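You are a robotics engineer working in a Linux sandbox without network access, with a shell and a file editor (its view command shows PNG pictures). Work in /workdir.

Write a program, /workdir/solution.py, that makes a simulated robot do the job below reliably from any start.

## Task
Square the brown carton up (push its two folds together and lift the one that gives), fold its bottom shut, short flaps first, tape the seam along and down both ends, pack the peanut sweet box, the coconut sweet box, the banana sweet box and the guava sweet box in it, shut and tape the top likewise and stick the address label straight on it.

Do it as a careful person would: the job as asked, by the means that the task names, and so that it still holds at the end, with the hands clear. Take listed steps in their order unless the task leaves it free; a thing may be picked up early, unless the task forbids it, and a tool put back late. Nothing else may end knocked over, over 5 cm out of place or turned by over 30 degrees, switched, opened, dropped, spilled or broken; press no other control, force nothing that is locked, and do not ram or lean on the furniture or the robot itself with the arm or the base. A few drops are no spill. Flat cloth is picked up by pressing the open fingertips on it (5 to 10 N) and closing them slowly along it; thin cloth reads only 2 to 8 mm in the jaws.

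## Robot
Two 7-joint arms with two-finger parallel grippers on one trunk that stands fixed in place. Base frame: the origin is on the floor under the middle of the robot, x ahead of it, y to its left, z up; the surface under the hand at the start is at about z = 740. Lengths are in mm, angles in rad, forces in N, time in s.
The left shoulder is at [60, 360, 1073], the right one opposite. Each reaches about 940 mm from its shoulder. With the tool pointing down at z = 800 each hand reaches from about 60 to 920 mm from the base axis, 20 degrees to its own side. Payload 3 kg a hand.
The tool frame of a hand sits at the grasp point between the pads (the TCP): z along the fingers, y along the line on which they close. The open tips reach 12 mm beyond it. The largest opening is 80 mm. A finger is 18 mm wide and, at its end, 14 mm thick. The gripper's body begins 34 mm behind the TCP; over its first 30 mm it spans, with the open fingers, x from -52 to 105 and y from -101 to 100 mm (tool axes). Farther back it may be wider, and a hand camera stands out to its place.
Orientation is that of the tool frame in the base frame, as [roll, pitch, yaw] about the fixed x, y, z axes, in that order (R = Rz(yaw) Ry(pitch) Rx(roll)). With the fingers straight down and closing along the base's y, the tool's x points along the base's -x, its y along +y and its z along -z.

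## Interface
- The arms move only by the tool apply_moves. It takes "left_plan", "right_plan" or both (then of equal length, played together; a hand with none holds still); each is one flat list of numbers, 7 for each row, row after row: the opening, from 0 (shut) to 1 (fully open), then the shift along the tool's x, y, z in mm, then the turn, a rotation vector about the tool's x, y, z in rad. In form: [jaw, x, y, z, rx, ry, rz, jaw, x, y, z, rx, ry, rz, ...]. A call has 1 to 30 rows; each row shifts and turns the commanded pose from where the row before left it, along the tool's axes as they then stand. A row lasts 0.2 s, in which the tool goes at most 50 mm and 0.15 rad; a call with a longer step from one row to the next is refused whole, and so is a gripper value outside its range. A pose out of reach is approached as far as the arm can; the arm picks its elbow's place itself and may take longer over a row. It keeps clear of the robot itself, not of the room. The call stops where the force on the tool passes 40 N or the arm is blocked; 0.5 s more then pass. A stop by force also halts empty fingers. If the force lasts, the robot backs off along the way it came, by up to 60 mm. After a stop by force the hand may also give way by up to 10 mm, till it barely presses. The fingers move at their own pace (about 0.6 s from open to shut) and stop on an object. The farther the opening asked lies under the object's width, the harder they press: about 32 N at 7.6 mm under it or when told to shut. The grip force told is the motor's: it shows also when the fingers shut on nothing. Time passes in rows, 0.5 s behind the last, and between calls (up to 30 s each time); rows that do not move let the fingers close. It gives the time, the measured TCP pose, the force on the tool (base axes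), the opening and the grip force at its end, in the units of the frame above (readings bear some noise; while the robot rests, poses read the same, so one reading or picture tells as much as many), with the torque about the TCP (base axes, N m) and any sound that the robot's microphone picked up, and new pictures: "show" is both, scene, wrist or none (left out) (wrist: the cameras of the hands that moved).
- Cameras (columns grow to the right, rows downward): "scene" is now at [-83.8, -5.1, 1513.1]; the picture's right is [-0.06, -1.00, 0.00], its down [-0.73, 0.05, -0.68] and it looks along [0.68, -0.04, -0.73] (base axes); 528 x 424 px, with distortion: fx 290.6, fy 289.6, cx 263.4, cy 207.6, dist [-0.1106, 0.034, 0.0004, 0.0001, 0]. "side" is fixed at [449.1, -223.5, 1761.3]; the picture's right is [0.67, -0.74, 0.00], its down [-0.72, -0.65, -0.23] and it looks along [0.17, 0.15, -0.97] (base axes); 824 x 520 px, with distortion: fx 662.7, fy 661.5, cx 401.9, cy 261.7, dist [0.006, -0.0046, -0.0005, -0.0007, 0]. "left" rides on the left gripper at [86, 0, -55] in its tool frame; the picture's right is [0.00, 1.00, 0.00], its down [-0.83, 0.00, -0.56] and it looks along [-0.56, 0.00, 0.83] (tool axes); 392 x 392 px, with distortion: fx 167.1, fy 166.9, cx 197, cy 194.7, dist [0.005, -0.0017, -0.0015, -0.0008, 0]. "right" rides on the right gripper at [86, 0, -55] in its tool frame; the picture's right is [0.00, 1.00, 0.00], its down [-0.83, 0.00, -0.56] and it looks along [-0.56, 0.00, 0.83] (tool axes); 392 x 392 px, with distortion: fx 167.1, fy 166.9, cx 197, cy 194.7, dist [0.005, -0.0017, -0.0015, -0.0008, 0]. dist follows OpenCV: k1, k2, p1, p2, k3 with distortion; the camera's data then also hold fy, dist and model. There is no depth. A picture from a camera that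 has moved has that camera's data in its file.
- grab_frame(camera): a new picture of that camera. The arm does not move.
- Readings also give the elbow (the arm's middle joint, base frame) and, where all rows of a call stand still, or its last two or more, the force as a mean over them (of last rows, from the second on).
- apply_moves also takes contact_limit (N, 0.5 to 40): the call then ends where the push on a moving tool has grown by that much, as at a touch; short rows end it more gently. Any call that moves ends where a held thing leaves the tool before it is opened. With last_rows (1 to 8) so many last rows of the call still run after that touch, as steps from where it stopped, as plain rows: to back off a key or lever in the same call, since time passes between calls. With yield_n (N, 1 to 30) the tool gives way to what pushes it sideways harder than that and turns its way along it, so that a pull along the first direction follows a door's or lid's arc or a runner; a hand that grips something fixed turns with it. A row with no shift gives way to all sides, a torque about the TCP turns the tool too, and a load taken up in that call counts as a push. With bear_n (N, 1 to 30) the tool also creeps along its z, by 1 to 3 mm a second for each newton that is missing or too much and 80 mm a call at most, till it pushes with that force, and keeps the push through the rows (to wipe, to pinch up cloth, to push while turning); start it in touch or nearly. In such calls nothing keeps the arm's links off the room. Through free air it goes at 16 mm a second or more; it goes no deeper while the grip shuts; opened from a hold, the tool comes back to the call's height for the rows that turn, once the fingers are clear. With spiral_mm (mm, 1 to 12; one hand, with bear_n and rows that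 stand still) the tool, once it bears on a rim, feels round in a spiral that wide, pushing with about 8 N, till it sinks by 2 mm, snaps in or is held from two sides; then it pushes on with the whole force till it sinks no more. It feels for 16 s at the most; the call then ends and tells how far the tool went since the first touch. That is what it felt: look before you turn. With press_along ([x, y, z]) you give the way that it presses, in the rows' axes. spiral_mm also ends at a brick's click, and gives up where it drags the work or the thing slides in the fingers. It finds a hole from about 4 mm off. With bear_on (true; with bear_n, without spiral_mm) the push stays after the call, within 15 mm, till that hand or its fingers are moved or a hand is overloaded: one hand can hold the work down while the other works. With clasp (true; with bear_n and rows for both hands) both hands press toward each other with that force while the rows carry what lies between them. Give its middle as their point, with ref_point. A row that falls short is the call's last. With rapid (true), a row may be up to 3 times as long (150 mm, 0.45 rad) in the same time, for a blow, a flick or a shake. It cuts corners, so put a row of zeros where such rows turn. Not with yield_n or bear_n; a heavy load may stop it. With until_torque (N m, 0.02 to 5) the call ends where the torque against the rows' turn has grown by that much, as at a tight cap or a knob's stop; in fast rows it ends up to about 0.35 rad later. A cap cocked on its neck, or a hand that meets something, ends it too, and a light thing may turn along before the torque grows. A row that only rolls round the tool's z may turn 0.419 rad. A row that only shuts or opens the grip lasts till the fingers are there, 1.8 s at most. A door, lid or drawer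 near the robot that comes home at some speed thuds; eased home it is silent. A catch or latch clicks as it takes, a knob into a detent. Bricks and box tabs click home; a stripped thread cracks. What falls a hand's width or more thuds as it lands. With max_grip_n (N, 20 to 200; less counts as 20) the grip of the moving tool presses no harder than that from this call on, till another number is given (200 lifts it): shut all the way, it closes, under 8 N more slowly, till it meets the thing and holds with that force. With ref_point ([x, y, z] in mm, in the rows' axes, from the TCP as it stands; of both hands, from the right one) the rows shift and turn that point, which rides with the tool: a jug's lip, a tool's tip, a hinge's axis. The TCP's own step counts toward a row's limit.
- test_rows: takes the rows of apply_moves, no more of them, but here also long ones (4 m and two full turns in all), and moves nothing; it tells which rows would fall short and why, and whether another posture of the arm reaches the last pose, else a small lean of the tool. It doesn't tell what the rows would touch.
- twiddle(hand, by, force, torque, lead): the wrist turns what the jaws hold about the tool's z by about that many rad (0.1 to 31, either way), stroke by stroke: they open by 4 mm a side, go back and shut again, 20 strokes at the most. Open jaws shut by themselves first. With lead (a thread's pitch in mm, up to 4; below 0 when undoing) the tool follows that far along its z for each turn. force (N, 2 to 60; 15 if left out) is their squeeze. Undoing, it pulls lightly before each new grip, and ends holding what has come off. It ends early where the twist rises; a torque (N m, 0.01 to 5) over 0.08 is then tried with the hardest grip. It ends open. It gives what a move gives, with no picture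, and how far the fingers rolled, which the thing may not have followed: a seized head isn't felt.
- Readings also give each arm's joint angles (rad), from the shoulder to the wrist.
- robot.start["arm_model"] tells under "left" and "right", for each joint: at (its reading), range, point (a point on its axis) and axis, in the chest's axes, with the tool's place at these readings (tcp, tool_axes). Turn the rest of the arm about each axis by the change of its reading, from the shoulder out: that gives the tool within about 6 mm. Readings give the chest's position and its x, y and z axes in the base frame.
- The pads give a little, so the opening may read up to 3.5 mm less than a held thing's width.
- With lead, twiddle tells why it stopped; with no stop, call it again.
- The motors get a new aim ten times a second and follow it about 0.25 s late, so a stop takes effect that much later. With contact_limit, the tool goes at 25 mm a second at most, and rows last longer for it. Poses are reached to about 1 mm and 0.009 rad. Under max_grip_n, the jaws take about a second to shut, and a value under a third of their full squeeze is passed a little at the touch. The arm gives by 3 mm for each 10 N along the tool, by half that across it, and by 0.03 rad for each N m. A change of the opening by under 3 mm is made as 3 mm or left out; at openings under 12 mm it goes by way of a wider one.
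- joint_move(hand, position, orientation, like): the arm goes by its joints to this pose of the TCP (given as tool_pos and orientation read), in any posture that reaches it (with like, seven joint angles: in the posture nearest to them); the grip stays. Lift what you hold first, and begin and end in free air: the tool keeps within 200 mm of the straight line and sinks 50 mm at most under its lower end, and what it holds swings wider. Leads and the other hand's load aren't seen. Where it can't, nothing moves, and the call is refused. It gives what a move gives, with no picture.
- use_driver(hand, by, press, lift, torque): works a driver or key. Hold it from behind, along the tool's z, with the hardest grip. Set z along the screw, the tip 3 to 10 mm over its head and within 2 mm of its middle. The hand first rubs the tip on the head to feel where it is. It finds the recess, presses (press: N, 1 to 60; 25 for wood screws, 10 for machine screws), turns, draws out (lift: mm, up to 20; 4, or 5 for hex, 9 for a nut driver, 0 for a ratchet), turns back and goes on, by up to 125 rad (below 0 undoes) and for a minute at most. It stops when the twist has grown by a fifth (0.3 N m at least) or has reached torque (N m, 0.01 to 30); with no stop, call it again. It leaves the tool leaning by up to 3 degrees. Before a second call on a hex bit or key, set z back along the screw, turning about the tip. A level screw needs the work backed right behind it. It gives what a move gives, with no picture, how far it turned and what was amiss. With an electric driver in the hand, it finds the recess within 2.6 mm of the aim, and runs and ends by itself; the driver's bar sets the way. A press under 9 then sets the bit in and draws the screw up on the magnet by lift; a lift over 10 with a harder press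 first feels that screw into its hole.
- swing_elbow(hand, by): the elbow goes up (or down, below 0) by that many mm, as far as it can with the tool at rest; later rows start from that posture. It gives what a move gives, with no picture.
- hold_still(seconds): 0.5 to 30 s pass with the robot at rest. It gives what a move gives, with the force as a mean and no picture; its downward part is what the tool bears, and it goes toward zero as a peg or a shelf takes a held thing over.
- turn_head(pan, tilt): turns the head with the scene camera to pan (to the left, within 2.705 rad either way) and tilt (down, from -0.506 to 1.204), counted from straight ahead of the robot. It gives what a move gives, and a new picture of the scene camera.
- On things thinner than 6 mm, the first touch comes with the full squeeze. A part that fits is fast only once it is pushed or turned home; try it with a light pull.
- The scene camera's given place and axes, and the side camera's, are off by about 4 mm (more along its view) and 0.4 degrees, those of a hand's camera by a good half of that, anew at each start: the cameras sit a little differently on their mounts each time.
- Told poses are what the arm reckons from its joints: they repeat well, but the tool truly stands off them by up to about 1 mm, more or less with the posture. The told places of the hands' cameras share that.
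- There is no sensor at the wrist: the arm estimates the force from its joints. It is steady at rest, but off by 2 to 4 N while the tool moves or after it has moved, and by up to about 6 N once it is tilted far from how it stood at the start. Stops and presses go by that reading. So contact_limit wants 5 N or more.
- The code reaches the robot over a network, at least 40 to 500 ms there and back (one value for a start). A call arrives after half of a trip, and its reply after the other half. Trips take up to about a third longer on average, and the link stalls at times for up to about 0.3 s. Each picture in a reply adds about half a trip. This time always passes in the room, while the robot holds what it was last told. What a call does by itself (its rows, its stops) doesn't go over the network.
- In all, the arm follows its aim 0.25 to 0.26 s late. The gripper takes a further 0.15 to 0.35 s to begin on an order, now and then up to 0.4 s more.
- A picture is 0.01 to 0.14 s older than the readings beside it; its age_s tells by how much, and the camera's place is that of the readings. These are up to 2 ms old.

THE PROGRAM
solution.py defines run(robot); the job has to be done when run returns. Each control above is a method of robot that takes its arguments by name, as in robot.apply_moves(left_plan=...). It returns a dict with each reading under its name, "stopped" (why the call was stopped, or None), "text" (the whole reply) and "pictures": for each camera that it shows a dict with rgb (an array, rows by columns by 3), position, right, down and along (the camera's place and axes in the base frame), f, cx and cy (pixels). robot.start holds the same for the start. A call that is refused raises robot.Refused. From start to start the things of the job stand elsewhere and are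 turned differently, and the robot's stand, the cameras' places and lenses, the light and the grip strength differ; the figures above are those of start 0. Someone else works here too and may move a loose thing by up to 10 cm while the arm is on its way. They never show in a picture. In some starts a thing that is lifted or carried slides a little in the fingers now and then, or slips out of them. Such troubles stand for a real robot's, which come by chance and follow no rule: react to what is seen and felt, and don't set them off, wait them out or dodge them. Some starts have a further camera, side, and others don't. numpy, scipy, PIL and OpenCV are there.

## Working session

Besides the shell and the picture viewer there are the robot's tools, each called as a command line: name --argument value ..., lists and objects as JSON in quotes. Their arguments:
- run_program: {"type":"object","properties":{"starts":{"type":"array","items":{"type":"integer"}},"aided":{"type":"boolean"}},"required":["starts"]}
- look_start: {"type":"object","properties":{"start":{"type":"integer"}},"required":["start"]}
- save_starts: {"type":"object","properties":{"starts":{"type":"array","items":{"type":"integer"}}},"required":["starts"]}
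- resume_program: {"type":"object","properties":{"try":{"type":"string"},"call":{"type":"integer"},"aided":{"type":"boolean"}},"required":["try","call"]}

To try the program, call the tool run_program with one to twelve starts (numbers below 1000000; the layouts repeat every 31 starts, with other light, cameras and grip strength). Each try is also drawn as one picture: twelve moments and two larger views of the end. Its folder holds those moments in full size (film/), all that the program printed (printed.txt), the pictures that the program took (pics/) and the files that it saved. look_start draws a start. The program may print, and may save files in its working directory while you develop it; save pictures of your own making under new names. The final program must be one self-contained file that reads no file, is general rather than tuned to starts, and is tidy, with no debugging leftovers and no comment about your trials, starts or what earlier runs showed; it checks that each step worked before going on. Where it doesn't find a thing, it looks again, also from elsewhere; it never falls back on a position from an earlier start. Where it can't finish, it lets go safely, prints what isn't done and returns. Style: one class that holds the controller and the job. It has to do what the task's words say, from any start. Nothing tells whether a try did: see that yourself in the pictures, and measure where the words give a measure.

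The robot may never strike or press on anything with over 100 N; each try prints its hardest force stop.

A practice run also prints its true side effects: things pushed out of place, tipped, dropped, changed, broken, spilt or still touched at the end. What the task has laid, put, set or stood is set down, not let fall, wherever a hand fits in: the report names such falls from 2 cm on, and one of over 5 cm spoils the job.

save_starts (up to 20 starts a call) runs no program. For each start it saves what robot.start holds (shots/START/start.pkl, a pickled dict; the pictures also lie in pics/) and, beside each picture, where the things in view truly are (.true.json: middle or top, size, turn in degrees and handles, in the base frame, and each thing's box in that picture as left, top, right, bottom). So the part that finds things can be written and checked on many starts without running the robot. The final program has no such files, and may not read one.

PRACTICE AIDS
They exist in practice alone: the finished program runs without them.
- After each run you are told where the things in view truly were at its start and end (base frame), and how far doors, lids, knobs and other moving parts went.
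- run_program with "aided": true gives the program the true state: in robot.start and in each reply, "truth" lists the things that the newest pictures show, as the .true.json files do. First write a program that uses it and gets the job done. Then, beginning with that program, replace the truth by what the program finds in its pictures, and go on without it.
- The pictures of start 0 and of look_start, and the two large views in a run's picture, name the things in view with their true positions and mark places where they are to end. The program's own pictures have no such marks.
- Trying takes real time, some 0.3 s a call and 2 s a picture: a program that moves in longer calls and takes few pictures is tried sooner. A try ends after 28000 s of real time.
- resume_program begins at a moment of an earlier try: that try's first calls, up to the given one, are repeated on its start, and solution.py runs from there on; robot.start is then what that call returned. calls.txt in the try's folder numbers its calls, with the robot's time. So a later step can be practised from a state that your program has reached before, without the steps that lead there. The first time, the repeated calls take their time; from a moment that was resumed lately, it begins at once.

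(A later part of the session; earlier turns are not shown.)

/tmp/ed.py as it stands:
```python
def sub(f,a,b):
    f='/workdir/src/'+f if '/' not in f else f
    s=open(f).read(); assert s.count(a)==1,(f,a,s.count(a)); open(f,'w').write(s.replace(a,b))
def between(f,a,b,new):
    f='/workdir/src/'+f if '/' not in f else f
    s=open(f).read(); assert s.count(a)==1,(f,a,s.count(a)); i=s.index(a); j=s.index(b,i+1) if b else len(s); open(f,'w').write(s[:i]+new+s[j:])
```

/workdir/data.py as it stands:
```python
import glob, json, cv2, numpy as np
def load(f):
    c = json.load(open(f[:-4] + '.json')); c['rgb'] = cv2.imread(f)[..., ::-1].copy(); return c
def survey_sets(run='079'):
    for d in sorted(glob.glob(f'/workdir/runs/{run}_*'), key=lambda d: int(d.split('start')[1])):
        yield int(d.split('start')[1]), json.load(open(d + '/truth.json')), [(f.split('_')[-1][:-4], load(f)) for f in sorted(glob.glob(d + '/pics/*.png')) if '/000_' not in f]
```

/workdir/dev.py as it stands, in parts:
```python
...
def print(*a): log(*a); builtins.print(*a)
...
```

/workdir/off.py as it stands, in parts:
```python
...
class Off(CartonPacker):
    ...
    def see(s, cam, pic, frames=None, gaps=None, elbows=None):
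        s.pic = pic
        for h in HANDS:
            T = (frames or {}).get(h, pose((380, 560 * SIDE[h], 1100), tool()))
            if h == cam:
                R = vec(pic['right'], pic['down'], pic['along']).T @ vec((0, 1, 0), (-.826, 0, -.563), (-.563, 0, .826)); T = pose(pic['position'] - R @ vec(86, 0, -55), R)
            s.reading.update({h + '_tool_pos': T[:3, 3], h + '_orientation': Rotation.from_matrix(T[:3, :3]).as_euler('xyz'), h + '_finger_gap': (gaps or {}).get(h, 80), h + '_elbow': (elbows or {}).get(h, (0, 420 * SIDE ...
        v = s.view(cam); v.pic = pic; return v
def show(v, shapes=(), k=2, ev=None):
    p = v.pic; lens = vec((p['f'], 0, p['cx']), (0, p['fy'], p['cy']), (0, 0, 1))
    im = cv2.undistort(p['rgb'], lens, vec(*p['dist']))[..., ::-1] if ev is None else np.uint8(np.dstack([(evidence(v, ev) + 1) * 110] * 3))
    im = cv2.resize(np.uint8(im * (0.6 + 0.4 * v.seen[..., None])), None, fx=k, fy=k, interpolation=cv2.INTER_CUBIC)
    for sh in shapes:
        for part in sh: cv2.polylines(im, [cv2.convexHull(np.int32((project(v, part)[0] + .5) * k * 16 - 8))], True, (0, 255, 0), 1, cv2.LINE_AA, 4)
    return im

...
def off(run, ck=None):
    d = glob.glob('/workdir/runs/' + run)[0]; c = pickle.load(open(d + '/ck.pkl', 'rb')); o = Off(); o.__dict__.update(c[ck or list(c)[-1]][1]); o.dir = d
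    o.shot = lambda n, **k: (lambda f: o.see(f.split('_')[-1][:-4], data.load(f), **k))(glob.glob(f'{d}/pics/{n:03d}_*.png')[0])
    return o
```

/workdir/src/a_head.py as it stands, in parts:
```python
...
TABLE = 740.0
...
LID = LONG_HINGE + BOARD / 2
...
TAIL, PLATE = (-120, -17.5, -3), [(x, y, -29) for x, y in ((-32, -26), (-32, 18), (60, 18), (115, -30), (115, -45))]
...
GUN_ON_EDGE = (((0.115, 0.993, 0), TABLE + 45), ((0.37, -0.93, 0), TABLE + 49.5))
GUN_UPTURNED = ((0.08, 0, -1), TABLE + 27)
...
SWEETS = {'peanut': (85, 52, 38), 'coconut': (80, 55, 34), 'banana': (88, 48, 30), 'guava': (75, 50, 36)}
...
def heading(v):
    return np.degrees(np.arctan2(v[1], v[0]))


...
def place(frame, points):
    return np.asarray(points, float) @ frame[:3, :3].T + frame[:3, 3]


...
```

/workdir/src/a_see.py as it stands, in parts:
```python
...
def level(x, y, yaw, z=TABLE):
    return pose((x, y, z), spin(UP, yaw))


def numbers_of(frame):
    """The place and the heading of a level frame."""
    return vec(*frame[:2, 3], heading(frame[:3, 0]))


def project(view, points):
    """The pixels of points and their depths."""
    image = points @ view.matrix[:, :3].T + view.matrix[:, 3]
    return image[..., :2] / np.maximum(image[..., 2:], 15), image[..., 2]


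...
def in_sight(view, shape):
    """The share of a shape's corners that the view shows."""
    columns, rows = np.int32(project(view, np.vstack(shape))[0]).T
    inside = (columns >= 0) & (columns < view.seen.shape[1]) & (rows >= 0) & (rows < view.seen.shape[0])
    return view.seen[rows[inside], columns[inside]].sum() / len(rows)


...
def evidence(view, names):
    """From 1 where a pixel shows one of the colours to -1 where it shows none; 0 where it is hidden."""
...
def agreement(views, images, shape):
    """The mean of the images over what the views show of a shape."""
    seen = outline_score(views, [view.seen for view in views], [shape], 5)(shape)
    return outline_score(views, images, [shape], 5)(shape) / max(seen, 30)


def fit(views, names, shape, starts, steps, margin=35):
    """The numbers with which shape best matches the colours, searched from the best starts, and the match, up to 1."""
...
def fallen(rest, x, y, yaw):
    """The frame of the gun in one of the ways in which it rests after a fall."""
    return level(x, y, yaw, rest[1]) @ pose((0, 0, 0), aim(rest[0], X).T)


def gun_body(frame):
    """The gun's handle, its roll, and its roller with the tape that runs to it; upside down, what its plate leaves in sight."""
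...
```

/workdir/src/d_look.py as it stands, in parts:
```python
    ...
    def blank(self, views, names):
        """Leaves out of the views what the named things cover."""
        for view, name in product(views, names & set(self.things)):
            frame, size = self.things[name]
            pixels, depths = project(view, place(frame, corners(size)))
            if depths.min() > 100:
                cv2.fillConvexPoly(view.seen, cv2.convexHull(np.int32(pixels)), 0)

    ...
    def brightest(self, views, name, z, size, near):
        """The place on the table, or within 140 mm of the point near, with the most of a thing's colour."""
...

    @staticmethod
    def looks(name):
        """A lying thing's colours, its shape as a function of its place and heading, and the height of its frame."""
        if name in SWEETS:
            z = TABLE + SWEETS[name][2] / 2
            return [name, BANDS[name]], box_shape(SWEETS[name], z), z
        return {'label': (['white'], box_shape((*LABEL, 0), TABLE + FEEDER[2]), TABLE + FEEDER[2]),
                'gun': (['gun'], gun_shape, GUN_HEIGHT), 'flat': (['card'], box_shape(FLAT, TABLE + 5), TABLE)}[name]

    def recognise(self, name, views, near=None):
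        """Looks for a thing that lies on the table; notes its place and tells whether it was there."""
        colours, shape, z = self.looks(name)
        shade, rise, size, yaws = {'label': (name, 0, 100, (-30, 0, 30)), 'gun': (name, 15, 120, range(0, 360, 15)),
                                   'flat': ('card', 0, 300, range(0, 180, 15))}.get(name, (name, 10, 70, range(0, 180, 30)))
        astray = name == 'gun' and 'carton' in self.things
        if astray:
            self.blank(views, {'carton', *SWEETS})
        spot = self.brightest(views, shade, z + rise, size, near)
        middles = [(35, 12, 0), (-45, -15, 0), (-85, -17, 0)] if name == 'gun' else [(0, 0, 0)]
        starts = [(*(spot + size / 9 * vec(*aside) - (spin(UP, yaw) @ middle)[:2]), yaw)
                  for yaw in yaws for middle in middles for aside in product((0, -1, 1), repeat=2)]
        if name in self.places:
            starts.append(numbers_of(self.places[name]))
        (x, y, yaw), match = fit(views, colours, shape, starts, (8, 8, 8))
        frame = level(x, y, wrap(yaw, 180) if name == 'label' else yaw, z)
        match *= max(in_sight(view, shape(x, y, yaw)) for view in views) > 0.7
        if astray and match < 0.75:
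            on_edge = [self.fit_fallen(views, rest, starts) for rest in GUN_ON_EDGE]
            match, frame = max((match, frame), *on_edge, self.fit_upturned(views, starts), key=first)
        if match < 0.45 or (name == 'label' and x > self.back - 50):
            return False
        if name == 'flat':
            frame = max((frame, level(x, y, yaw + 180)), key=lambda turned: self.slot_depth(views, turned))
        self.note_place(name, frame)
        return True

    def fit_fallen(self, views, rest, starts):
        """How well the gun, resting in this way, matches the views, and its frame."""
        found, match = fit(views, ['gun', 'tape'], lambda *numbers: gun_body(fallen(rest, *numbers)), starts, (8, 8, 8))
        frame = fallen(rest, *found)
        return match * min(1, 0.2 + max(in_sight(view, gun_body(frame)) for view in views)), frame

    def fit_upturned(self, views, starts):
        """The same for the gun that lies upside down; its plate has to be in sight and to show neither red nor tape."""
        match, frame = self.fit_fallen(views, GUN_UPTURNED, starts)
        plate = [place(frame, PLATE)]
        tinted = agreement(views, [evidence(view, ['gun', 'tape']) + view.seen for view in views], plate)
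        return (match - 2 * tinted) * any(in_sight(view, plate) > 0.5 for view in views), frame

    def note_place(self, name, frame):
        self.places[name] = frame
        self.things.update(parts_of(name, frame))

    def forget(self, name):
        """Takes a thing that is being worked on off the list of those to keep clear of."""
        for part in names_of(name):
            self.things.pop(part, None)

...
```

```bash
cd /workdir; sed -n '/GOAL/,$p' runs/133_start359/out.txt | grep -v "fit_fallen.*recognise\|fit_fallen.*fit_upturned\|MOVED\|err \[.*th=" | cut -c1-150
```

```text
GOAL (680, -480, 100) 647
  #650 see gun True 0.90 [ 714.4 -621.2] 10.4 err [ 1.4 -2.2] 0.4
  ## way0 660 [ 590.3 -661.3  835. ] F [ 0.  -0.5 -5. ] 28.0 21.8 ([702.0, -623.0, 806.0], 11.0, 15, 121)
  ## way1 663 [ 599.  -659.7  899.2] F [ 0.1 -1.7 -5.3] 27.5 21.8 ([700.0, -624.0, 839.0], 10.0, 30, 122)
  ## way2 666 [ 622.6 -655.9  952. ] F [-0.6 -1.2 -5.4] 27.0 21.8 ([705.0, -623.0, 864.0], 10.0, 45, 124)
  ## way3 669 [ 657.7 -649.2  989.4] F [ 0.6 -0.7 -6.3] 27.8 21.8 ([717.0, -621.0, 881.0], 10.0, 60, 126)
  ## way4 672 [ 699.7 -641.2 1025.5] F [-0.5 -1.6 -6.4] 27.4 21.8 ([758.0, -614.0, 917.0], 10.0, 60, 126)
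  ## way5 675 [ 745.6 -632.9 1042.2] F [ 0.7 -2.2 -5.8] 28.0 21.8 ([794.0, -607.0, 927.0], 10.0, 66, 127)
  ## way6 678 [ 745.6 -632.9 1042.6] F [ 0.7 -2.2 -5.8] 27.8 21.8 ([794.0, -607.0, 927.0], 10.0, 66, 127)
TROUBLE 680 flip_to:1973<run:1980 stopped in row 10 (right hand): the held thing left the tool
    left [ 509.2   29.5 1141.1] [0.599, -0.216, -0.019, 2.288, 0.564, 0.658, -1.016]
    right [ 701.8 -500.4 1042.9] [-0.302, 0.538, 0.042, 1.349, 0.161, 1.515, 0.079]
  #701 see gun False 0.00 [ 714.4 -621.2] 10.4 err [ 123.4 -253.2] 20.4
  #705 see gun True 0.70 [ 573.1 -369.2] -12.4 err [-17.9  -1.2] -2.4
  #708 see gun True 0.68 [ 599.7 -369.7] -9.0 err [ 8.7 -1.7] 1.0
  #714 fit_fallen:724<<genexpr>:1271 gun [ 591.6 -368.5   -8.7] 0.56
  #714 fit_fallen:724<<genexpr>:1271 gun [ 588.6 -370.6   -9.3] 0.55
  #732 see gun False 0.40 [ 715.5 -336.3] -2.0 err [11.5 12.7] -6.0
  #736 see gun False 0.02 [ 715.5 -336.3] -2.0 err [11.5 12.7] -6.0
  #738 see gun False 0.41 [ 715.5 -336.3] -2.0 err [11.5 12.7] -6.0
  #740 see gun False 0.66 [ 715.5 -336.3] -2.0 err [11.5 12.7] -6.0
  #746 see gun False 0.00 [ 715.5 -336.3] -2.0 err [11.5 12.7] -6.0
  #752 see gun False 0.00 [ 715.5 -336.3] -2.0 err [11.5 12.7] -6.0
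  #758 see gun False 0.00 [ 715.5 -336.3] -2.0 err [11.5 12.7] -6.0
  #764 see gun True 0.71 [ 635.6 -277.1] 115.5 err [-68.4  71.9] 21.5
  #767 see banana False -0.26 [673.1  73.1] 135.1 err [ 0.1 -1.9] 0.1
  #767 see gun False 0.09 [ 635.6 -277.1] 115.5 err [-68.4  71.9] 21.5
  #771 see gun False 0.17 [ 635.6 -277.1] 115.5 err [-68.4  71.9] 21.5
  #773 see gun False 0.46 [ 635.6 -277.1] 115.5 err [-68.4  71.9] 21.5
  #775 see gun False 0.28 [ 635.6 -277.1] 115.5 err [-68.4  71.9] 21.5
  #781 see gun False 0.00 [ 635.6 -277.1] 115.5 err [-68.4  71.9] 21.5
  #787 see gun False 0.00 [ 635.6 -277.1] 115.5 err [-68.4  71.9] 21.5
  #793 see gun False 0.00 [ 635.6 -277.1] 115.5 err [-68.4  71.9] 21.5
  #799 see gun True 0.71 [ 634.5 -273.6] 116.8 err [-69.5  75.4] 22.8
  #802 see banana False -0.26 [673.1  73.1] 135.1 err [ 0.1 -1.9] 0.1
  #802 see gun False 0.09 [ 634.5 -273.6] 116.8 err [-69.5  75.4] 22.8
  #806 see gun False 0.45 [ 634.5 -273.6] 116.8 err [-69.5  75.4] 22.8
  #808 see gun False 0.58 [ 634.5 -273.6] 116.8 err [-69.5  75.4] 22.8
  #810 see gun False 0.29 [ 634.5 -273.6] 116.8 err [-69.5  75.4] 22.8
  #816 see gun False 0.00 [ 634.5 -273.6] 116.8 err [-69.5  75.4] 22.8
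  #822 see gun False 0.00 [ 634.5 -273.6] 116.8 err [-69.5  75.4] 22.8
  #828 see gun False 0.00 [ 634.5 -273.6] 116.8 err [-69.5  75.4] 22.8
  #834 see gun True 0.72 [ 633.9 -273.4] 116.1 err [-70.1  75.6] 22.1
  #837 see banana False -0.25 [673.1  73.1] 135.1 err [ 0.1 -1.9] 0.1
  #837 see gun False 0.06 [ 633.9 -273.4] 116.1 err [-70.1  75.6] 22.1
  #841 see gun False 0.51 [ 633.9 -273.4] 116.1 err [-70.1  75.6] 22.1
  #843 see gun False 0.59 [ 633.9 -273.4] 116.1 err [-70.1  75.6] 22.1
  #845 see gun False 0.30 [ 633.9 -273.4] 116.1 err [-70.1  75.6] 22.1
  #851 see gun False 0.00 [ 633.9 -273.4] 116.1 err [-70.1  75.6] 22.1
  #857 see gun False 0.00 [ 633.9 -273.4] 116.1 err [-70.1  75.6] 22.1
  #863 see gun False 0.00 [ 633.9 -273.4] 116.1 err [-70.1  75.6] 22.1
  #869 see gun True 0.73 [ 633.9 -274. ] 116.4 err [-70.1  75. ] 22.4
TROUBLE 869 find:794<bring_gun:1363 the gun cannot be seen clearly
    left [ 426.2  338.  1059.5] [0.089, -0.552, -0.026, 2.641, -0.017, 1.052, 0.086]
    right [ 380.2 -560.5 1098.8] [-0.007, -0.623, -0.485, 2.525, -0.297, 1.201, -0.302]
  #892 fit_carton:833<fit_carton:1902 card [ 576.6 -162.8    4.7   99.   182.8  146.5  101.9] 0.90
  #895 see banana False -0.23 [673.1  73.1] 135.1 err [ 0.1 -1.9] 0.1
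  #895 see gun False 0.07 [ 633.9 -274. ] 116.4 err [-70.1  75. ] 22.4
  #899 see gun False 0.56 [ 633.9 -274. ] 116.4 err [-70.1  75. ] 22.4
  #901 see gun False 0.46 [ 633.9 -274. ] 116.4 err [-70.1  75. ] 22.4
  #903 see gun False 0.25 [ 633.9 -274. ] 116.4 err [-70.1  75. ] 22.4
  #909 see gun False 0.00 [ 633.9 -274. ] 116.4 err [-70.1  75. ] 22.4
  #915 see gun False 0.00 [ 633.9 -274. ] 116.4 err [-70.1  75. ] 22.4
  #921 see gun False 0.00 [ 633.9 -274. ] 116.4 err [-70.1  75. ] 22.4
  #927 see gun True 0.72 [ 634.2 -269.9] 116.8 err [-69.8  79.1] 22.8
  #930 see banana False -0.18 [673.1  73.1] 135.1 err [ 0.1 -1.9] 0.1
  #930 see gun False 0.08 [ 634.2 -269.9] 116.8 err [-69.8  79.1] 22.8
  #934 see gun False 0.42 [ 634.2 -269.9] 116.8 err [-69.8  79.1] 22.8
  #936 see gun False 0.51 [ 634.2 -269.9] 116.8 err [-69.8  79.1] 22.8
  #938 see gun False 0.17 [ 634.2 -269.9] 116.8 err [-69.8  79.1] 22.8
  #944 see gun False 0.00 [ 634.2 -269.9] 116.8 err [-69.8  79.1] 22.8
  #950 see gun False 0.00 [ 634.2 -269.9] 116.8 err [-69.8  79.1] 22.8
  #956 see gun False 0.00 [ 634.2 -269.9] 116.8 err [-69.8  79.1] 22.8
  #962 see gun True 0.72 [ 634.8 -271. ] 117.6 err [-69.2  78. ] 23.6
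  #965 see banana False -0.18 [673.1  73.1] 135.1 err [ 0.1 -1.9] 0.1
  #965 see gun False 0.06 [ 634.8 -271. ] 117.6 err [-69.2  78. ] 23.6
  #969 see gun False 0.16 [ 634.8 -271. ] 117.6 err [-69.2  78. ] 23.6
  #971 see gun False 0.48 [ 634.8 -271. ] 117.6 err [-69.2  78. ] 23.6
  #973 see gun False 0.62 [ 634.8 -271. ] 117.6 err [-69.2  78. ] 23.6
  #979 see gun False 0.00 [ 634.8 -271. ] 117.6 err [-69.2  78. ] 23.6
  #985 see gun False 0.00 [ 634.8 -271. ] 117.6 err [-69.2  78. ] 23.6
  #991 see gun False 0.00 [ 634.8 -271. ] 117.6 err [-69.2  78. ] 23.6
  #997 see gun True 0.73 [ 635.  -273.8] 116.7 err [-69.   75.2] 22.7
  #1000 see banana False -0.24 [673.1  73.1] 135.1 err [ 0.1 -1.9] 0.1
  #1000 see gun False 0.09 [ 635.  -273.8] 116.7 err [-69.   75.2] 22.7
  #1004 see gun False 0.18 [ 635.  -273.8] 116.7 err [-69.   75.2] 22.7
  #1006 see gun False 0.46 [ 635.  -273.8] 116.7 err [-69.   75.2] 22.7
  #1008 see gun False 0.67 [ 635.  -273.8] 116.7 err [-69.   75.2] 22.7
  #1014 see gun False 0.00 [ 635.  -273.8] 116.7 err [-69.   75.2] 22.7
  #1020 see gun False 0.00 [ 635.  -273.8] 116.7 err [-69.   75.2] 22.7
  #1026 see gun False 0.00 [ 635.  -273.8] 116.7 err [-69.   75.2] 22.7
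  #1032 see gun True 0.72 [ 635.1 -271.6] 117.9 err [-68.9  77.4] 23.9
TROUBLE 1032 find:794<bring_gun:1363 the gun cannot be seen clearly
    left [ 425.2  336.8 1058.6] [0.176, -0.555, -0.105, 2.642, -0.066, 1.056, 0.127]
    right [ 380.6 -558.5 1099.5] [-0.251, -0.574, -0.269, 2.536, -0.159, 1.168, -0.415]
  #1054 fit_carton:833<fit_carton:1902 card [ 578.7 -163.9    5.5  126.3  124.1  119.6   89.9] 0.91
  #1057 see banana False -0.20 [673.1  73.1] 135.1 err [ 0.1 -1.9] 0.1
  #1057 see gun False 0.05 [ 635.1 -271.6] 117.9 err [-68.9  77.4] 23.9
  #1061 see gun False 0.54 [ 635.1 -271.6] 117.9 err [-68.9  77.4] 23.9
  #1063 see gun False 0.58 [ 635.1 -271.6] 117.9 err [-68.9  77.4] 23.9
  #1065 see gun False 0.57 [ 635.1 -271.6] 117.9 err [-68.9  77.4] 23.9
  #1071 see gun False 0.00 [ 635.1 -271.6] 117.9 err [-68.9  77.4] 23.9
  #1077 see gun False 0.00 [ 635.1 -271.6] 117.9 err [-68.9  77.4] 23.9
  #1083 see gun False 0.00 [ 635.1 -271.6] 117.9 err [-68.9  77.4] 23.9
  #1089 see gun True 0.72 [ 638.5 -276. ] 115.3 err [-65.5  73. ] 21.3
  #1092 see banana False -0.23 [673.1  73.1] 135.1 err [ 0.1 -1.9] 0.1
  #1092 see gun False 0.07 [ 638.5 -276. ] 115.3 err [-65.5  73. ] 21.3
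  #1096 see gun False 0.51 [ 638.5 -276. ] 115.3 err [-65.5  73. ] 21.3
  #1098 see gun False 0.46 [ 638.5 -276. ] 115.3 err [-65.5  73. ] 21.3
  #1100 see gun False 0.25 [ 638.5 -276. ] 115.3 err [-65.5  73. ] 21.3
  #1106 see gun False 0.00 [ 638.5 -276. ] 115.3 err [-65.5  73. ] 21.3
  #1112 see gun False 0.00 [ 638.5 -276. ] 115.3 err [-65.5  73. ] 21.3
  #1118 see gun False 0.00 [ 638.5 -276. ] 115.3 err [-65.5  73. ] 21.3
  #1124 see gun True 0.71 [ 636.3 -274.9] 118.8 err [-67.7  74.1] 24.8
  #1127 see banana False -0.26 [673.1  73.1] 135.1 err [ 0.1 -1.9] 0.1
  #1127 see gun False 0.11 [ 636.3 -274.9] 118.8 err [-67.7  74.1] 24.8
  #1131 see gun False 0.54 [ 636.3 -274.9] 118.8 err [-67.7  74.1] 24.8
  #1133 see gun False 0.51 [ 636.3 -274.9] 118.8 err [-67.7  74.1] 24.8
  #1135 see gun False 0.29 [ 636.3 -274.9] 118.8 err [-67.7  74.1] 24.8
  #1141 see gun False 0.00 [ 636.3 -274.9] 118.8 err [-67.7  74.1] 24.8
  #1147 see gun False 0.00 [ 636.3 -274.9] 118.8 err [-67.7  74.1] 24.8
  #1153 see gun False 0.00 [ 636.3 -274.9] 118.8 err [-67.7  74.1] 24.8
  #1159 see gun True 0.73 [ 636.3 -271. ] 118.5 err [-67.7  78. ] 24.5
  #1162 see banana False -0.23 [673.1  73.1] 135.1 err [ 0.1 -1.9] 0.1
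  #1162 see gun False 0.06 [ 636.3 -271. ] 118.5 err [-67.7  78. ] 24.5
  #1166 see gun False 0.50 [ 636.3 -271. ] 118.5 err [-67.7  78. ] 24.5
  #1168 see gun False 0.52 [ 636.3 -271. ] 118.5 err [-67.7  78. ] 24.5
  #1170 see gun False 0.57 [ 636.3 -271. ] 118.5 err [-67.7  78. ] 24.5
  #1176 see gun False 0.00 [ 636.3 -271. ] 118.5 err [-67.7  78. ] 24.5
  #1182 see gun False 0.00 [ 636.3 -271. ] 118.5 err [-67.7  78. ] 24.5
  #1188 see gun False 0.00 [ 636.3 -271. ] 118.5 err [-67.7  78. ] 24.5
  #1194 see gun True 0.72 [ 635.1 -272.9] 117.2 err [-68.9  76.1] 23.2
TROUBLE 1194 find:794<bring_gun:1363 the gun cannot be seen clearly
    left [ 423.4  336.  1057.2] [0.302, -0.571, -0.22, 2.649, -0.145, 1.059, 0.199]
    right [ 380.9 -559.2 1098.9] [-0.03, -0.618, -0.461, 2.527, -0.281, 1.197, -0.311]
  #1217 fit_carton:833<fit_carton:1902 card [ 577.9 -164.6    5.5  138.5  125.8   97.7   98.3] 0.91
  #1220 see banana False -0.20 [673.1  73.1] 135.1 err [ 0.1 -1.9] 0.1
  #1220 see gun True 0.04 [ 583.1 -119.4] -173.8 err [-120.9  229.6] 2.2
  #1223 see coconut True 0.83 [545.8 119.3] 140.5 err [-2.2 -0.7] -0.5
  #1223 see banana True 0.87 [674.   74.7] 134.9 err [ 1.  -0.3] -0.1
  #1223 see guava True 0.85 [548.7 213. ] 8.5 err [-0.3 -2. ] -1.5
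  #1223 see gun True 0.64 [ 588.4 -181. ] 179.5 err [-115.6  168. ] -4.5
  #1226 see coconut True 0.86 [545.5 118.8] 141.9 err [-2.5 -1.2] 0.9
  #1226 see banana True 0.86 [673.1  74.3] 134.8 err [ 0.1 -0.7] -0.2
  #1226 see gun True 0.99 [ 581.8 -148.2] -179.5 err [-122.2  200.8] -3.5
TROUBLE 1231 look_at:756<topple_gun:1269 stopped in row 8 (left hand): the force on the tool passed its limit at 46 N  (hand on the other arm)
    left [ 511.1   43.4 1135.1] [0.97, -0.26, -0.382, 2.337, 0.391, 0.588, -0.853]
    right [ 604.2  -41.6 1059.4] [-0.183, 0.337, 0.791, 1.765, -0.218, 1.143, 0.113]
  #1253 fit_carton:833<fit_carton:1902 card [ 578.2 -162.7    5.8  109.5  129.2  112.3   98.2] 0.87
  #1256 see coconut True 0.86 [546.1 119.1] 141.3 err [-1.9 -0.9] 0.3
  #1256 see banana True 0.87 [673.9  74.6] 135.5 err [ 0.9 -0.4] 0.5
  #1256 see guava True 0.84 [549.1 213. ] 9.2 err [ 0.1 -2. ] -0.8
  #1256 see gun True 0.48 [ 586.4 -164.7] -174.1 
  #1262 fit_fallen:724<<genexpr>:1271 gun [ 628.5 -198.8 -171.9] 0.70
  #1262 fit_fallen:724<<genexpr>:1271 gun [ 574.4 -216.2 -212.1] 0.52
TROUBLE 1271 topple_gun:1301<bring_gun:1369 the tape gun is not between the fingers
    left [ 506.7   38.3 1136.9] [0.935, -0.255, -0.346, 2.334, 0.422, 0.593, -0.89]
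    right [ 758.7 -191.4  764.9] [-0.197, 1.061, 0.574, 1.4, -0.688, 0.878, -2.69]
(680, -480, 100) the tape gun is not between the fingers [ #1194 find:794 the gun cannot be seen clearly] [ #1231 look_at:756 stopped in row 8 (left h
```

```bash
cd /workdir; for r in 132 133; do awk '$1>=655 && $1<=680' runs/${r}_start359/moves.txt | cut -c1-100 | sed -n '1,2p;$p'; done; sed -n '/^70[0-9]/,/^73[3-9]/p' runs/133_start359/moves.txt | cut -c1-120; ls runs/133_start359/pics | awk -F_ '$1>700 && $1<790' | grep png | tr '\n' ' '; grep -n "MOVED" runs/133_start359/out.txt | tail -4 | cut -c1-150
```

```text
655 t=1149 flip_to:1972<run:1979 r[ 585 -662  766] F[-0.2 -0.7 -1. ] g48.1 
657 t=1153 flip_to:1973<run:1979 r[ 585 -661  766] F[ 0.2 -0.3 -1.4] g22.2 
680 t=1179 flip_to:1973<run:1979 r[ 713 -538 1047] F[-0.2 -1.1 -2.6] g0.0 
655 t=1150 flip_to:1972<run:1980 r[ 599 -660  766] F[-0.2 -1.  -0.8] g48.1 
657 t=1153 flip_to:1973<run:1980 r[ 599 -659  766] F[ 0.  -0.7 -1.4] g21.8 
680 t=1179 flip_to:1973<run:1980 r[ 701 -500 1042] F[-0.6 -1.2 -2.4] g6.3 
700 t=1204 look_at:756<find:786 r[ 727 -626 1044] F[-0.3 -1.7 -2. ] g79.5 
703 t=1210 overviews:763<search:775 l[ 377  559 1102] F[ 0.3  0.2 -1.8] g79.9 r[ 379 -559 1099] F[ 0.9 -1.4 -2.6] g79.5 
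707 t=1219 look_at:756<find:786 r[ 587 -370 1067] F[ 0.  -1.3 -1.1] g79.5 
710 t=1225 look_at:756<topple_gun:1269 r[ 633 -248 1062] F[-0.7 -0.2 -2.7] g79.5 
713 t=1230 look_at:756<topple_gun:1269 r[ 596 -491 1061] F[ 0.1 -0.7 -1.3] g79.5 
719 t=1244 topple_gun:1297<bring_gun:1369 r[ 624 -373  907] F[ 0.7 -1.8 -1.3] g79.5 
721 t=1248 topple_gun:1298<bring_gun:1369 r[ 624 -373  836] F[-0.3 -1.  -1.8] g79.5 
723 t=1251 topple_gun:1300<bring_gun:1369 r[ 624 -373  837] F[-0.1 -1.6 -2. ] g54.0 
725 t=1258 topple_gun:1302<bring_gun:1369 r[ 749 -337  828] F[ 0.   1.3 -6.1] g54.0 
727 t=1261 topple_gun:1303<bring_gun:1369 r[ 749 -337  828] F[ 0.1  2.  -3.2] g79.9 
729 t=1266 topple_gun:1304<bring_gun:1369 r[ 757 -281  884] F[ 0.   1.5 -2.1] g79.9 
731 t=1273 look_at:756<find:786 r[ 730 -336 1045] F[-0.1 -1.3 -1.7] g79.9 
734 t=1281 overviews:763<search:775 l[ 377  558 1102] F[-1.1  1.7 -2.3] g79.9 r[ 379 -560 1098] F[ 0.3 -1.3 -2.2] g79.9 
702_left.png 703_right.png 710_right.png 720_scene.png 723_scene.png 726_scene.png 729_scene.png 732_scene.png 735_scene.png 738_scene.png 761_right.png 764_scene.png 765_scene.png 768_right.png 771_right.png 774_right.png 26:  MOVED red tape gun [ 739. -547.  769.]@1103.0 -> [ 713. -619.  769.]@1106.7 yaw 10.0 tilt 0
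39:  MOVED red tape gun [ 794. -607.  927.]@None -> [ 593. -369.  785.]@1179.1 yaw -12.0 tilt 90
57:  MOVED red tape gun [ 589. -366.  784.]@1251.1 -> [ 701. -363.  793.]@1258.1 yaw 6.0 tilt 135
58:  MOVED red tape gun [ 702. -357.  789.]@1261.1 -> [ 704. -349.  767.]@1265.5 yaw 4.0 tilt 176
```

```bash
cd /workdir && ls runs/133_start359/pics | awk -F_ '$1>774 && $1<810' | grep png | tr '\n' ' '; echo; ls runs/129_start409/pics | awk -F_ '$1>330 && $1<480' | grep png | tr '\n' ' '; echo; ls runs/129_start427/pics | awk -F_ '$1>800 && $1<1060' | grep png | tr '\n' ' '
```

```text
792_right.png 796_scene.png 797_scene.png 798_scene.png 799_scene.png 800_scene.png 801_scene.png 804_left.png 
341_right.png 344_right.png 362_right.png 387_left.png 388_right.png 391_right.png 395_right.png 398_right.png 401_right.png 421_right.png 424_scene.png 425_scene.png 426_scene.png 427_scene.png 428_scene.png 429_scene.png 432_left.png 438_left.png 444_left.png 451_left.png 457_right.png 464_right.png 470_right.png 477_right.png 
1003_right.png 1009_right.png 1015_right.png 1040_left.png 1041_right.png 1044_right.png 1047_scene.png 1048_scene.png 1049_scene.png 1050_scene.png 1051_scene.png 1052_scene.png 1055_left.png 809_right.png 842_right.png 847_right.png 876_left.png 877_right.png 880_right.png 883_scene.png 884_scene.png 885_scene.png 886_scene.png 887_scene.png 888_scene.png 891_left.png 897_left.png 903_left.png 909_left.png 915_right.png 921_right.png 927_right.png 933_right.png 958_left.png 959_right.png 962_right.png 965_scene.png 966_scene.png 967_scene.png 968_scene.png 969_scene.png 970_scene.png 973_left.png 979_left.png 985_left.png 991_left.png 997_right.png 
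```

```bash
cd /workdir && python3 - <<'E'
from PIL import Image, ImageDraw
fs=[f'runs/133_start359/pics/{n}_right.png' for n in (768,771,774,792)]+[f'runs/129_start409/pics/{n}_right.png' for n in (391,395,398,401,421)]+[f'runs/129_start427/pics/{n}_right.png' for n in (842,847,880)]
W=Image.new('RGB',(392*4,300*3))
for i,f in enumerate(fs):
    im=Image.open(f).convert('RGB').crop((0,0,392,300)); ImageDraw.Draw(im).text((3,3),f[5:].replace('/pics',''),fill='yellow'); W.paste(im,(392*(i%4),300*(i//4)))
W.save('/tmp/m.png')
E
```

```text
(no output)
```

View /tmp/m.png

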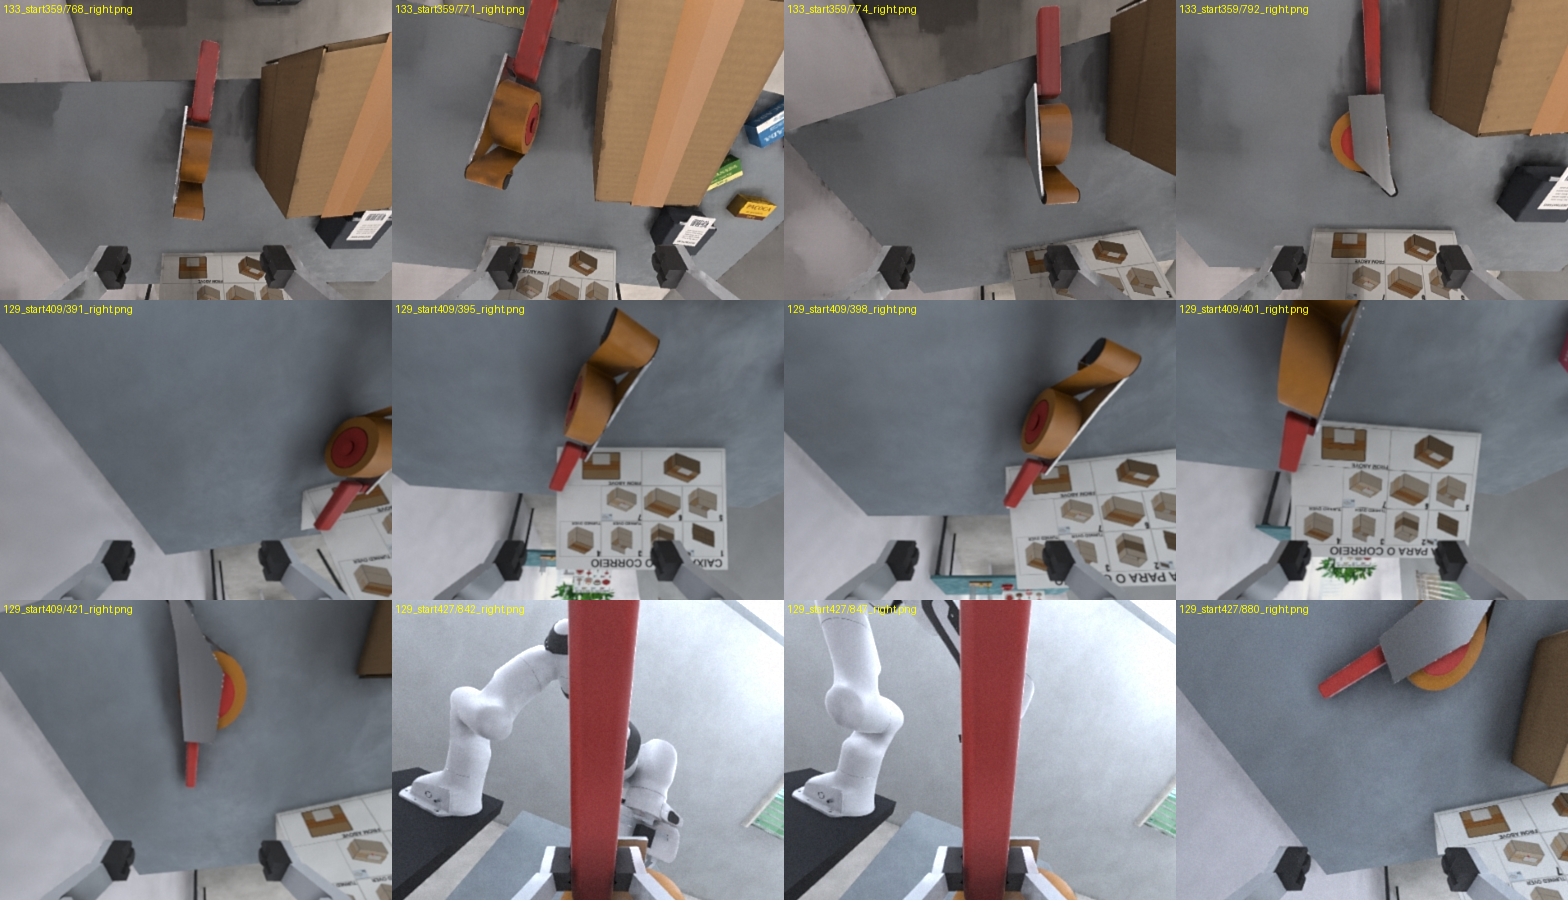

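```bash
cd /workdir; cat > /tmp/e5.py <<'E'
exec(open('/tmp/ed.py').read())
between('src/d_look.py','    def fit_fallen(','    def note_place(','''    @staticmethod
    def fit_fallen(views, rest, starts):
        """How well the gun, resting in this way, matches the views, and its frame. Its plate shows no colour and hides what is behind it."""
        colours, views = ['handle', 'tape'], [SimpleNamespace(**vars(view)) for view in views]
        frame = fallen(rest, *fit(views, colours, lambda *numbers: gun_body(fallen(rest, *numbers)), starts, (8, 8, 8))[0])
        body, plate = gun_body(frame), place(frame, PLATE)
        sight = max(min(in_sight(view, body), 0.2 + in_sight(view, [plate])) for view in views)
        facing = [view for view in views if (view.position - plate[0]) @ frame[:3, 2] < -30]
        tinted = agreement(facing, [evidence(view, colours) + view.seen for view in facing], [plate])
        for view in facing:
            view.seen = cv2.fillConvexPoly(view.seen.copy(), cv2.convexHull(np.int32(project(view, plate)[0])), 0)
        return (agreement(views, [evidence(view, colours) for view in views], body) - tinted) * min(1, 0.2 + sight), frame

''')
sub('src/d_look.py','''            on_edge = [self.fit_fallen(views, rest, starts) for rest in GUN_ON_EDGE]
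            match, frame = max((match, frame), *on_edge, self.fit_upturned(views, starts), key=first)
''','''            match, frame = max((match, frame), *[self.fit_fallen(views, rest, starts) for rest in (*GUN_ON_EDGE, GUN_UPTURNED)], key=first)
''')
E
python3 /tmp/e5.py
for r in 108_start114 127_start359 128_start359 122_start360 114_start317 111_start201 109_start131 110_start131; do echo -n "$r: "; n=$(grep -m1 -o "#[0-9]* fit_on_edge.*genexpr" runs/$r/out.txt | cut -d' ' -f1 | tr -d '#'); echo -n "call $n; "; grep "genexpr" runs/$r/out.txt | head -2 | cut -d' ' -f5- | tr '\n' ' '; ls runs/$r/pics | awk -F_ -v n=${n:-0} '$1>n-8 && $1<n+75' | grep right.png | sed 's/_right.png//' | tr '\n' ' '; echo; done
```

```text
108_start114: call ; 
127_start359: call 482; gun [ 630.3 -375.9  178.1] 0.39 gun [ 640.5 -374.5  178.3] 0.62 486 489 525 528 531 534 555 
128_start359: call 513; gun [ 634.1 -365.2 -177.2] 0.39 gun [ 644.2 -363.1 -177.6] 0.63 536 558 561 565 568 
122_start360: call 717; gun [ 632.9 -498.3  -27.9] 0.86 gun [ 631.7 -498.4  -28.3] 0.46 712 715 730 733 761 764 767 770 773 790 
114_start317: call ; 000 012 016 043 
111_start201: call 503; gun [ 979.2 -142.2 -151.9] 0.36 gun [ 913.4 -174.9 -146.4] 0.39 528 535 542 545 548 570 573 577 
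109_start131: call ; 000 012 016 040 
110_start131: call ; 
```

```bash
cd /workdir && cat > /tmp/u5.py <<'E'
exec(open('off.py').read())
import os,sys
def setup(name,edge=None,carton=None):
    if edge: o=Off(); o.dir='runs/'+name; o.edge=edge; o.back=edge+480; o.things={'carton':(level(*carton,0),(225,165,440))}
    else:
        ck=pickle.load(open(f'runs/{name}/ck.pkl','rb')); o=off(name,[k for k in ck if ck[k][1]['centre'] is not None and ck[k][1]['flaps']][-1] if not carton else carton)
        o.things['carton']=(level(*o.centre[:2],heading(o.along)),(225,165,2*(o.centre[2]+LID+60-TABLE)))
        if 'back' not in o.__dict__: o.back=o.edge+480
    return o
def pair(o,ns,at,truth):
    vs=[o.see('right',data.load(f'{o.dir}/pics/{n}_right.png')) for n in ns]; o.blank(vs,{'carton',*SWEETS})
    print(o.dir[-12:],ns,'truth',truth,*['%.2f%s'%(m,np.int32(numbers_of(f))) for m,f in [o.fit_fallen(vs,r,[at]) for r in (*GUN_ON_EDGE,GUN_UPTURNED)]],flush=True)
def single(o,ns,truth,near=None):
    for n in ns:
        f=glob.glob(f'{o.dir}/pics/{n}_*.png')[0]; v=o.see(f.split('_')[-1][:-4],data.load(f)); rec=[]
        def ff(*a): r=Off.fit_fallen(*a); rec.append(r[0]); return r
        o.fit_fallen=ff; o.places.pop('gun',None); o.forget('gun'); ok=o.recognise('gun',[v],near); del o.fit_fallen; g=o.places.get('gun')
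        print('  ',os.path.basename(f)[:-4],'truth',truth,' '.join('%.2f'%r for r in rec),(np.int32(numbers_of(g)),np.round(g[2,1:3],1).tolist()) if ok else None,flush=True)
if sys.argv[1]=='a':
    o=setup('133_start359',carton='goal0'); pair(o,[771,774],(600,-370,-9),0); single(o,[764,768],0,(590,-370)); single(o,[792,796,798,800],'up',(704,-349))
    o=setup('129_start409',517,(627,-118)); single(o,[391,395],'?',(800,-400)); pair(o,[398,401],numbers_of(o.places['gun']),'?'); single(o,[421,424,426,428,884,919,925,931,938],'up',(742,-470))
    o=setup('129_start427',290,(550,-131)); single(o,[880,883,885,887,1210,1259,1265],'up',(405,-402))
else:
    o=setup('127_start359',carton='drope'); single(o,[486,489,492,494,496,525,528],1,(640,-374)); pair(o,[531,534],(639,-373,179),1); single(o,[656,658,660,688,694,701,707],'up',(850,-510))
    o=setup('128_start359'); single(o,[561],1,(640,-374)); pair(o,[565,568],(642,-363,-177),1)
    o=setup('122_start360'); single(o,[761,764,767],0,(633,-496)); pair(o,[770,773],(632,-498,-27),0)
    o=setup('108_start114'); pair(o,[600,603],(615,-464,23),0)
    o=setup('111_start206',carton='tape'); single(o,[372,375,377,379],'flat',(760,-330))
E
timeout 300 python3 /tmp/u5.py a > /tmp/ua.txt 2>&1 & timeout 300 python3 /tmp/u5.py b > /tmp/ub.txt 2>&1; wait; cat /tmp/ua.txt /tmp/ub.txt | sed 's/array//; s/, dtype=int32//' | cut -c1-150
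```

```text
133_start359 [771, 774] truth 0 -0.22[ 592 -368   -8] 0.66[ 588 -370   -9] -0.81[ 606 -367    1]
   764_scene truth 0 -0.10 0.88 -0.56 (([ 571, -368,  -11]), [-0.9, 0.0])
   768_right truth 0 0.91 0.85 0.14 (([ 597, -369,   -9]), [1.0, 0.0])
   792_right truth up 0.23 -0.83 -0.03 None
   796_scene truth up 0.20 0.20 0.33 None
   798_scene truth up 0.19 0.22 0.20 None
   800_scene truth up 0.18 0.18 0.30 None
   391_right truth ? -0.48 0.79 -1.01 (([ 933, -245, -167]), [-0.9, 0.0])
   395_right truth ? -0.86 0.61 0.09 (([ 891, -247,  167]), [-0.9, 0.0])
129_start409 [398, 401] truth ? -0.54[ 954 -271  161] 0.64[ 904 -247  168] 0.13[ 920 -276 -172]
   421_right truth up -0.17 -0.48 0.93 (([ 741, -468,  166]), [0.0, -1.0])
   424_scene truth up 0.10 0.31 0.94 (([ 750, -475,  168]), [0.0, -1.0])
   426_scene truth up 0.12 0.33 0.95 (([ 752, -476,  168]), [0.0, -1.0])
   428_scene truth up 0.07 0.30 0.94 (([ 751, -474,  167]), [0.0, -1.0])
   884_right truth up -0.01 0.02 0.96 (([ 743, -472,  167]), [0.0, -1.0])
   919_right truth up -0.23 -0.43 0.79 (([ 742, -467,  166]), [0.0, -1.0])
   925_right truth up -0.01 -0.02 0.80 (([ 743, -469,  166]), [0.0, -1.0])
   931_right truth up 0.03 0.30 0.96 (([ 743, -471,  168]), [0.0, -1.0])
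   938_right truth up 0.24 -0.70 0.96 (([ 747, -473,  168]), [0.0, -1.0])
   880_right truth up -0.10 -0.10 0.99 (([ 404, -396,   99]), [0.0, -1.0])
   883_scene truth up -0.47 -0.27 -0.11 None
   885_scene truth up -0.45 -0.28 -0.28 None
   887_scene truth up -0.15 -0.27 0.02 None
   1210_right truth up -0.09 -0.10 0.99 (([ 403, -396,  100]), [0.0, -1.0])
   1259_right truth up -0.05 -0.07 0.76 (([ 406, -400,   98]), [0.0, -1.0])
   1265_right truth up 0.06 0.05 0.49 (([ 430, -455,  -76]), [0.0, -1.0])
   486_right truth 1 0.30 0.62 -0.70 (([ 642, -371,  177]), [-0.9, 0.0])
   489_right truth 1 -0.03 0.34 -0.57 None
   492_scene truth 1 0.15 0.66 0.48 (([ 628, -377,  176]), [-0.9, 0.0])
   494_scene truth 1 0.15 0.64 0.44 (([ 631, -381,  176]), [-0.9, 0.0])
   496_scene truth 1 0.15 0.67 0.44 (([ 625, -374,  176]), [-0.9, 0.0])
   525_right truth 1 0.50 0.75 0.44 (([ 639, -374,  179]), [-0.9, 0.0])
   528_right truth 1 0.96 0.97 0.49 (([ 639, -373,  178]), [-0.9, 0.0])
127_start359 [531, 534] truth 1 -0.42[ 628 -375  178] 0.69[ 639 -374  177] -1.04[ 597 -372 -174]
   656_scene truth up -0.46 0.20 0.92 (([ 843, -505,  154]), [0.0, -1.0])
   658_scene truth up -0.49 0.20 0.93 (([ 850, -510,  154]), [0.0, -1.0])
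   660_scene truth up -0.17 0.19 0.90 (([ 836, -504,  153]), [0.0, -1.0])
   688_right truth up -0.12 -0.14 0.65 (([ 857, -520,  150]), [0.0, -1.0])
   694_right truth up -0.51 -0.46 0.80 (([ 856, -523,  149]), [0.0, -1.0])
   701_right truth up -0.12 0.15 0.95 (([ 859, -531,  150]), [0.0, -1.0])
   707_right truth up 0.07 0.29 0.95 (([ 855, -536,  150]), [0.0, -1.0])
   561_right truth 1 0.95 0.97 0.57 (([ 642, -362, -176]), [-0.9, 0.0])
128_start359 [565, 568] truth 1 -0.40[ 634 -365 -177] 0.75[ 644 -363 -177] -1.05[ 603 -363 -169]
   761_right truth 0 0.00 0.00 0.00 None
   764_right truth 0 0.94 0.81 0.42 (([ 632, -496,  -28]), [1.0, 0.0])
   767_right truth 0 0.94 0.58 0.03 (([ 632, -497,  -28]), [1.0, 0.0])
122_start360 [770, 773] truth 0 0.90[ 632 -497  -28] -1.22[ 632 -498  -28] -0.37[ 644 -490  -11]
108_start114 [600, 603] truth 0 0.91[ 615 -463   22] 0.50[ 616 -465   22] 0.16[ 611 -446   42]
   372_right truth flat 0.23 0.34 0.38 None
   375_scene truth flat 0.00 0.00 0.00 None
   377_scene truth flat 0.00 0.00 0.00 None
   379_scene truth flat 0.00 0.00 -0.00 None
```

```bash
cd /workdir && cat > /tmp/u6.py <<'E'
import sys; sys.argv=['','x']
exec(open('/tmp/u5.py').read().split("if sys.argv[1]=='a':")[0])
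o=setup('133_start359',carton='goal0'); ims=[]
for n in ('792_right','796_scene'):
    v=o.see(n[4:],data.load(f'{o.dir}/pics/{n}.png')); o.blank([v],{'carton',*SWEETS})
    T=fallen(GUN_UPTURNED,704,-349,4); m,f=o.fit_fallen([v],GUN_UPTURNED,[(704,-349,4)]); print(m,numbers_of(f),o.brightest([v],'gun',784,120,(704,-349)))
    ims+= [show(v,[gun_body(T),[place(T,PLATE)]],k=2,ev=e)[:600,200:784] if 'right' in n else cv2.resize(show(v,[gun_body(T)],k=2,ev=e)[230:530,480:772],(584,600)) for e in (None,['handle','tape'])]
cv2.imwrite('/tmp/m.png',cv2.resize(np.hstack(ims),None,fx=.6,fy=.6))
E
python3 /tmp/u6.py
```

```text
0.9659878371053225 [ 704.067 -350.742    4.076] [ 608. -340.]
0.5261209004711086 [ 700.078 -357.932    2.459] [ 583. -335.]
```

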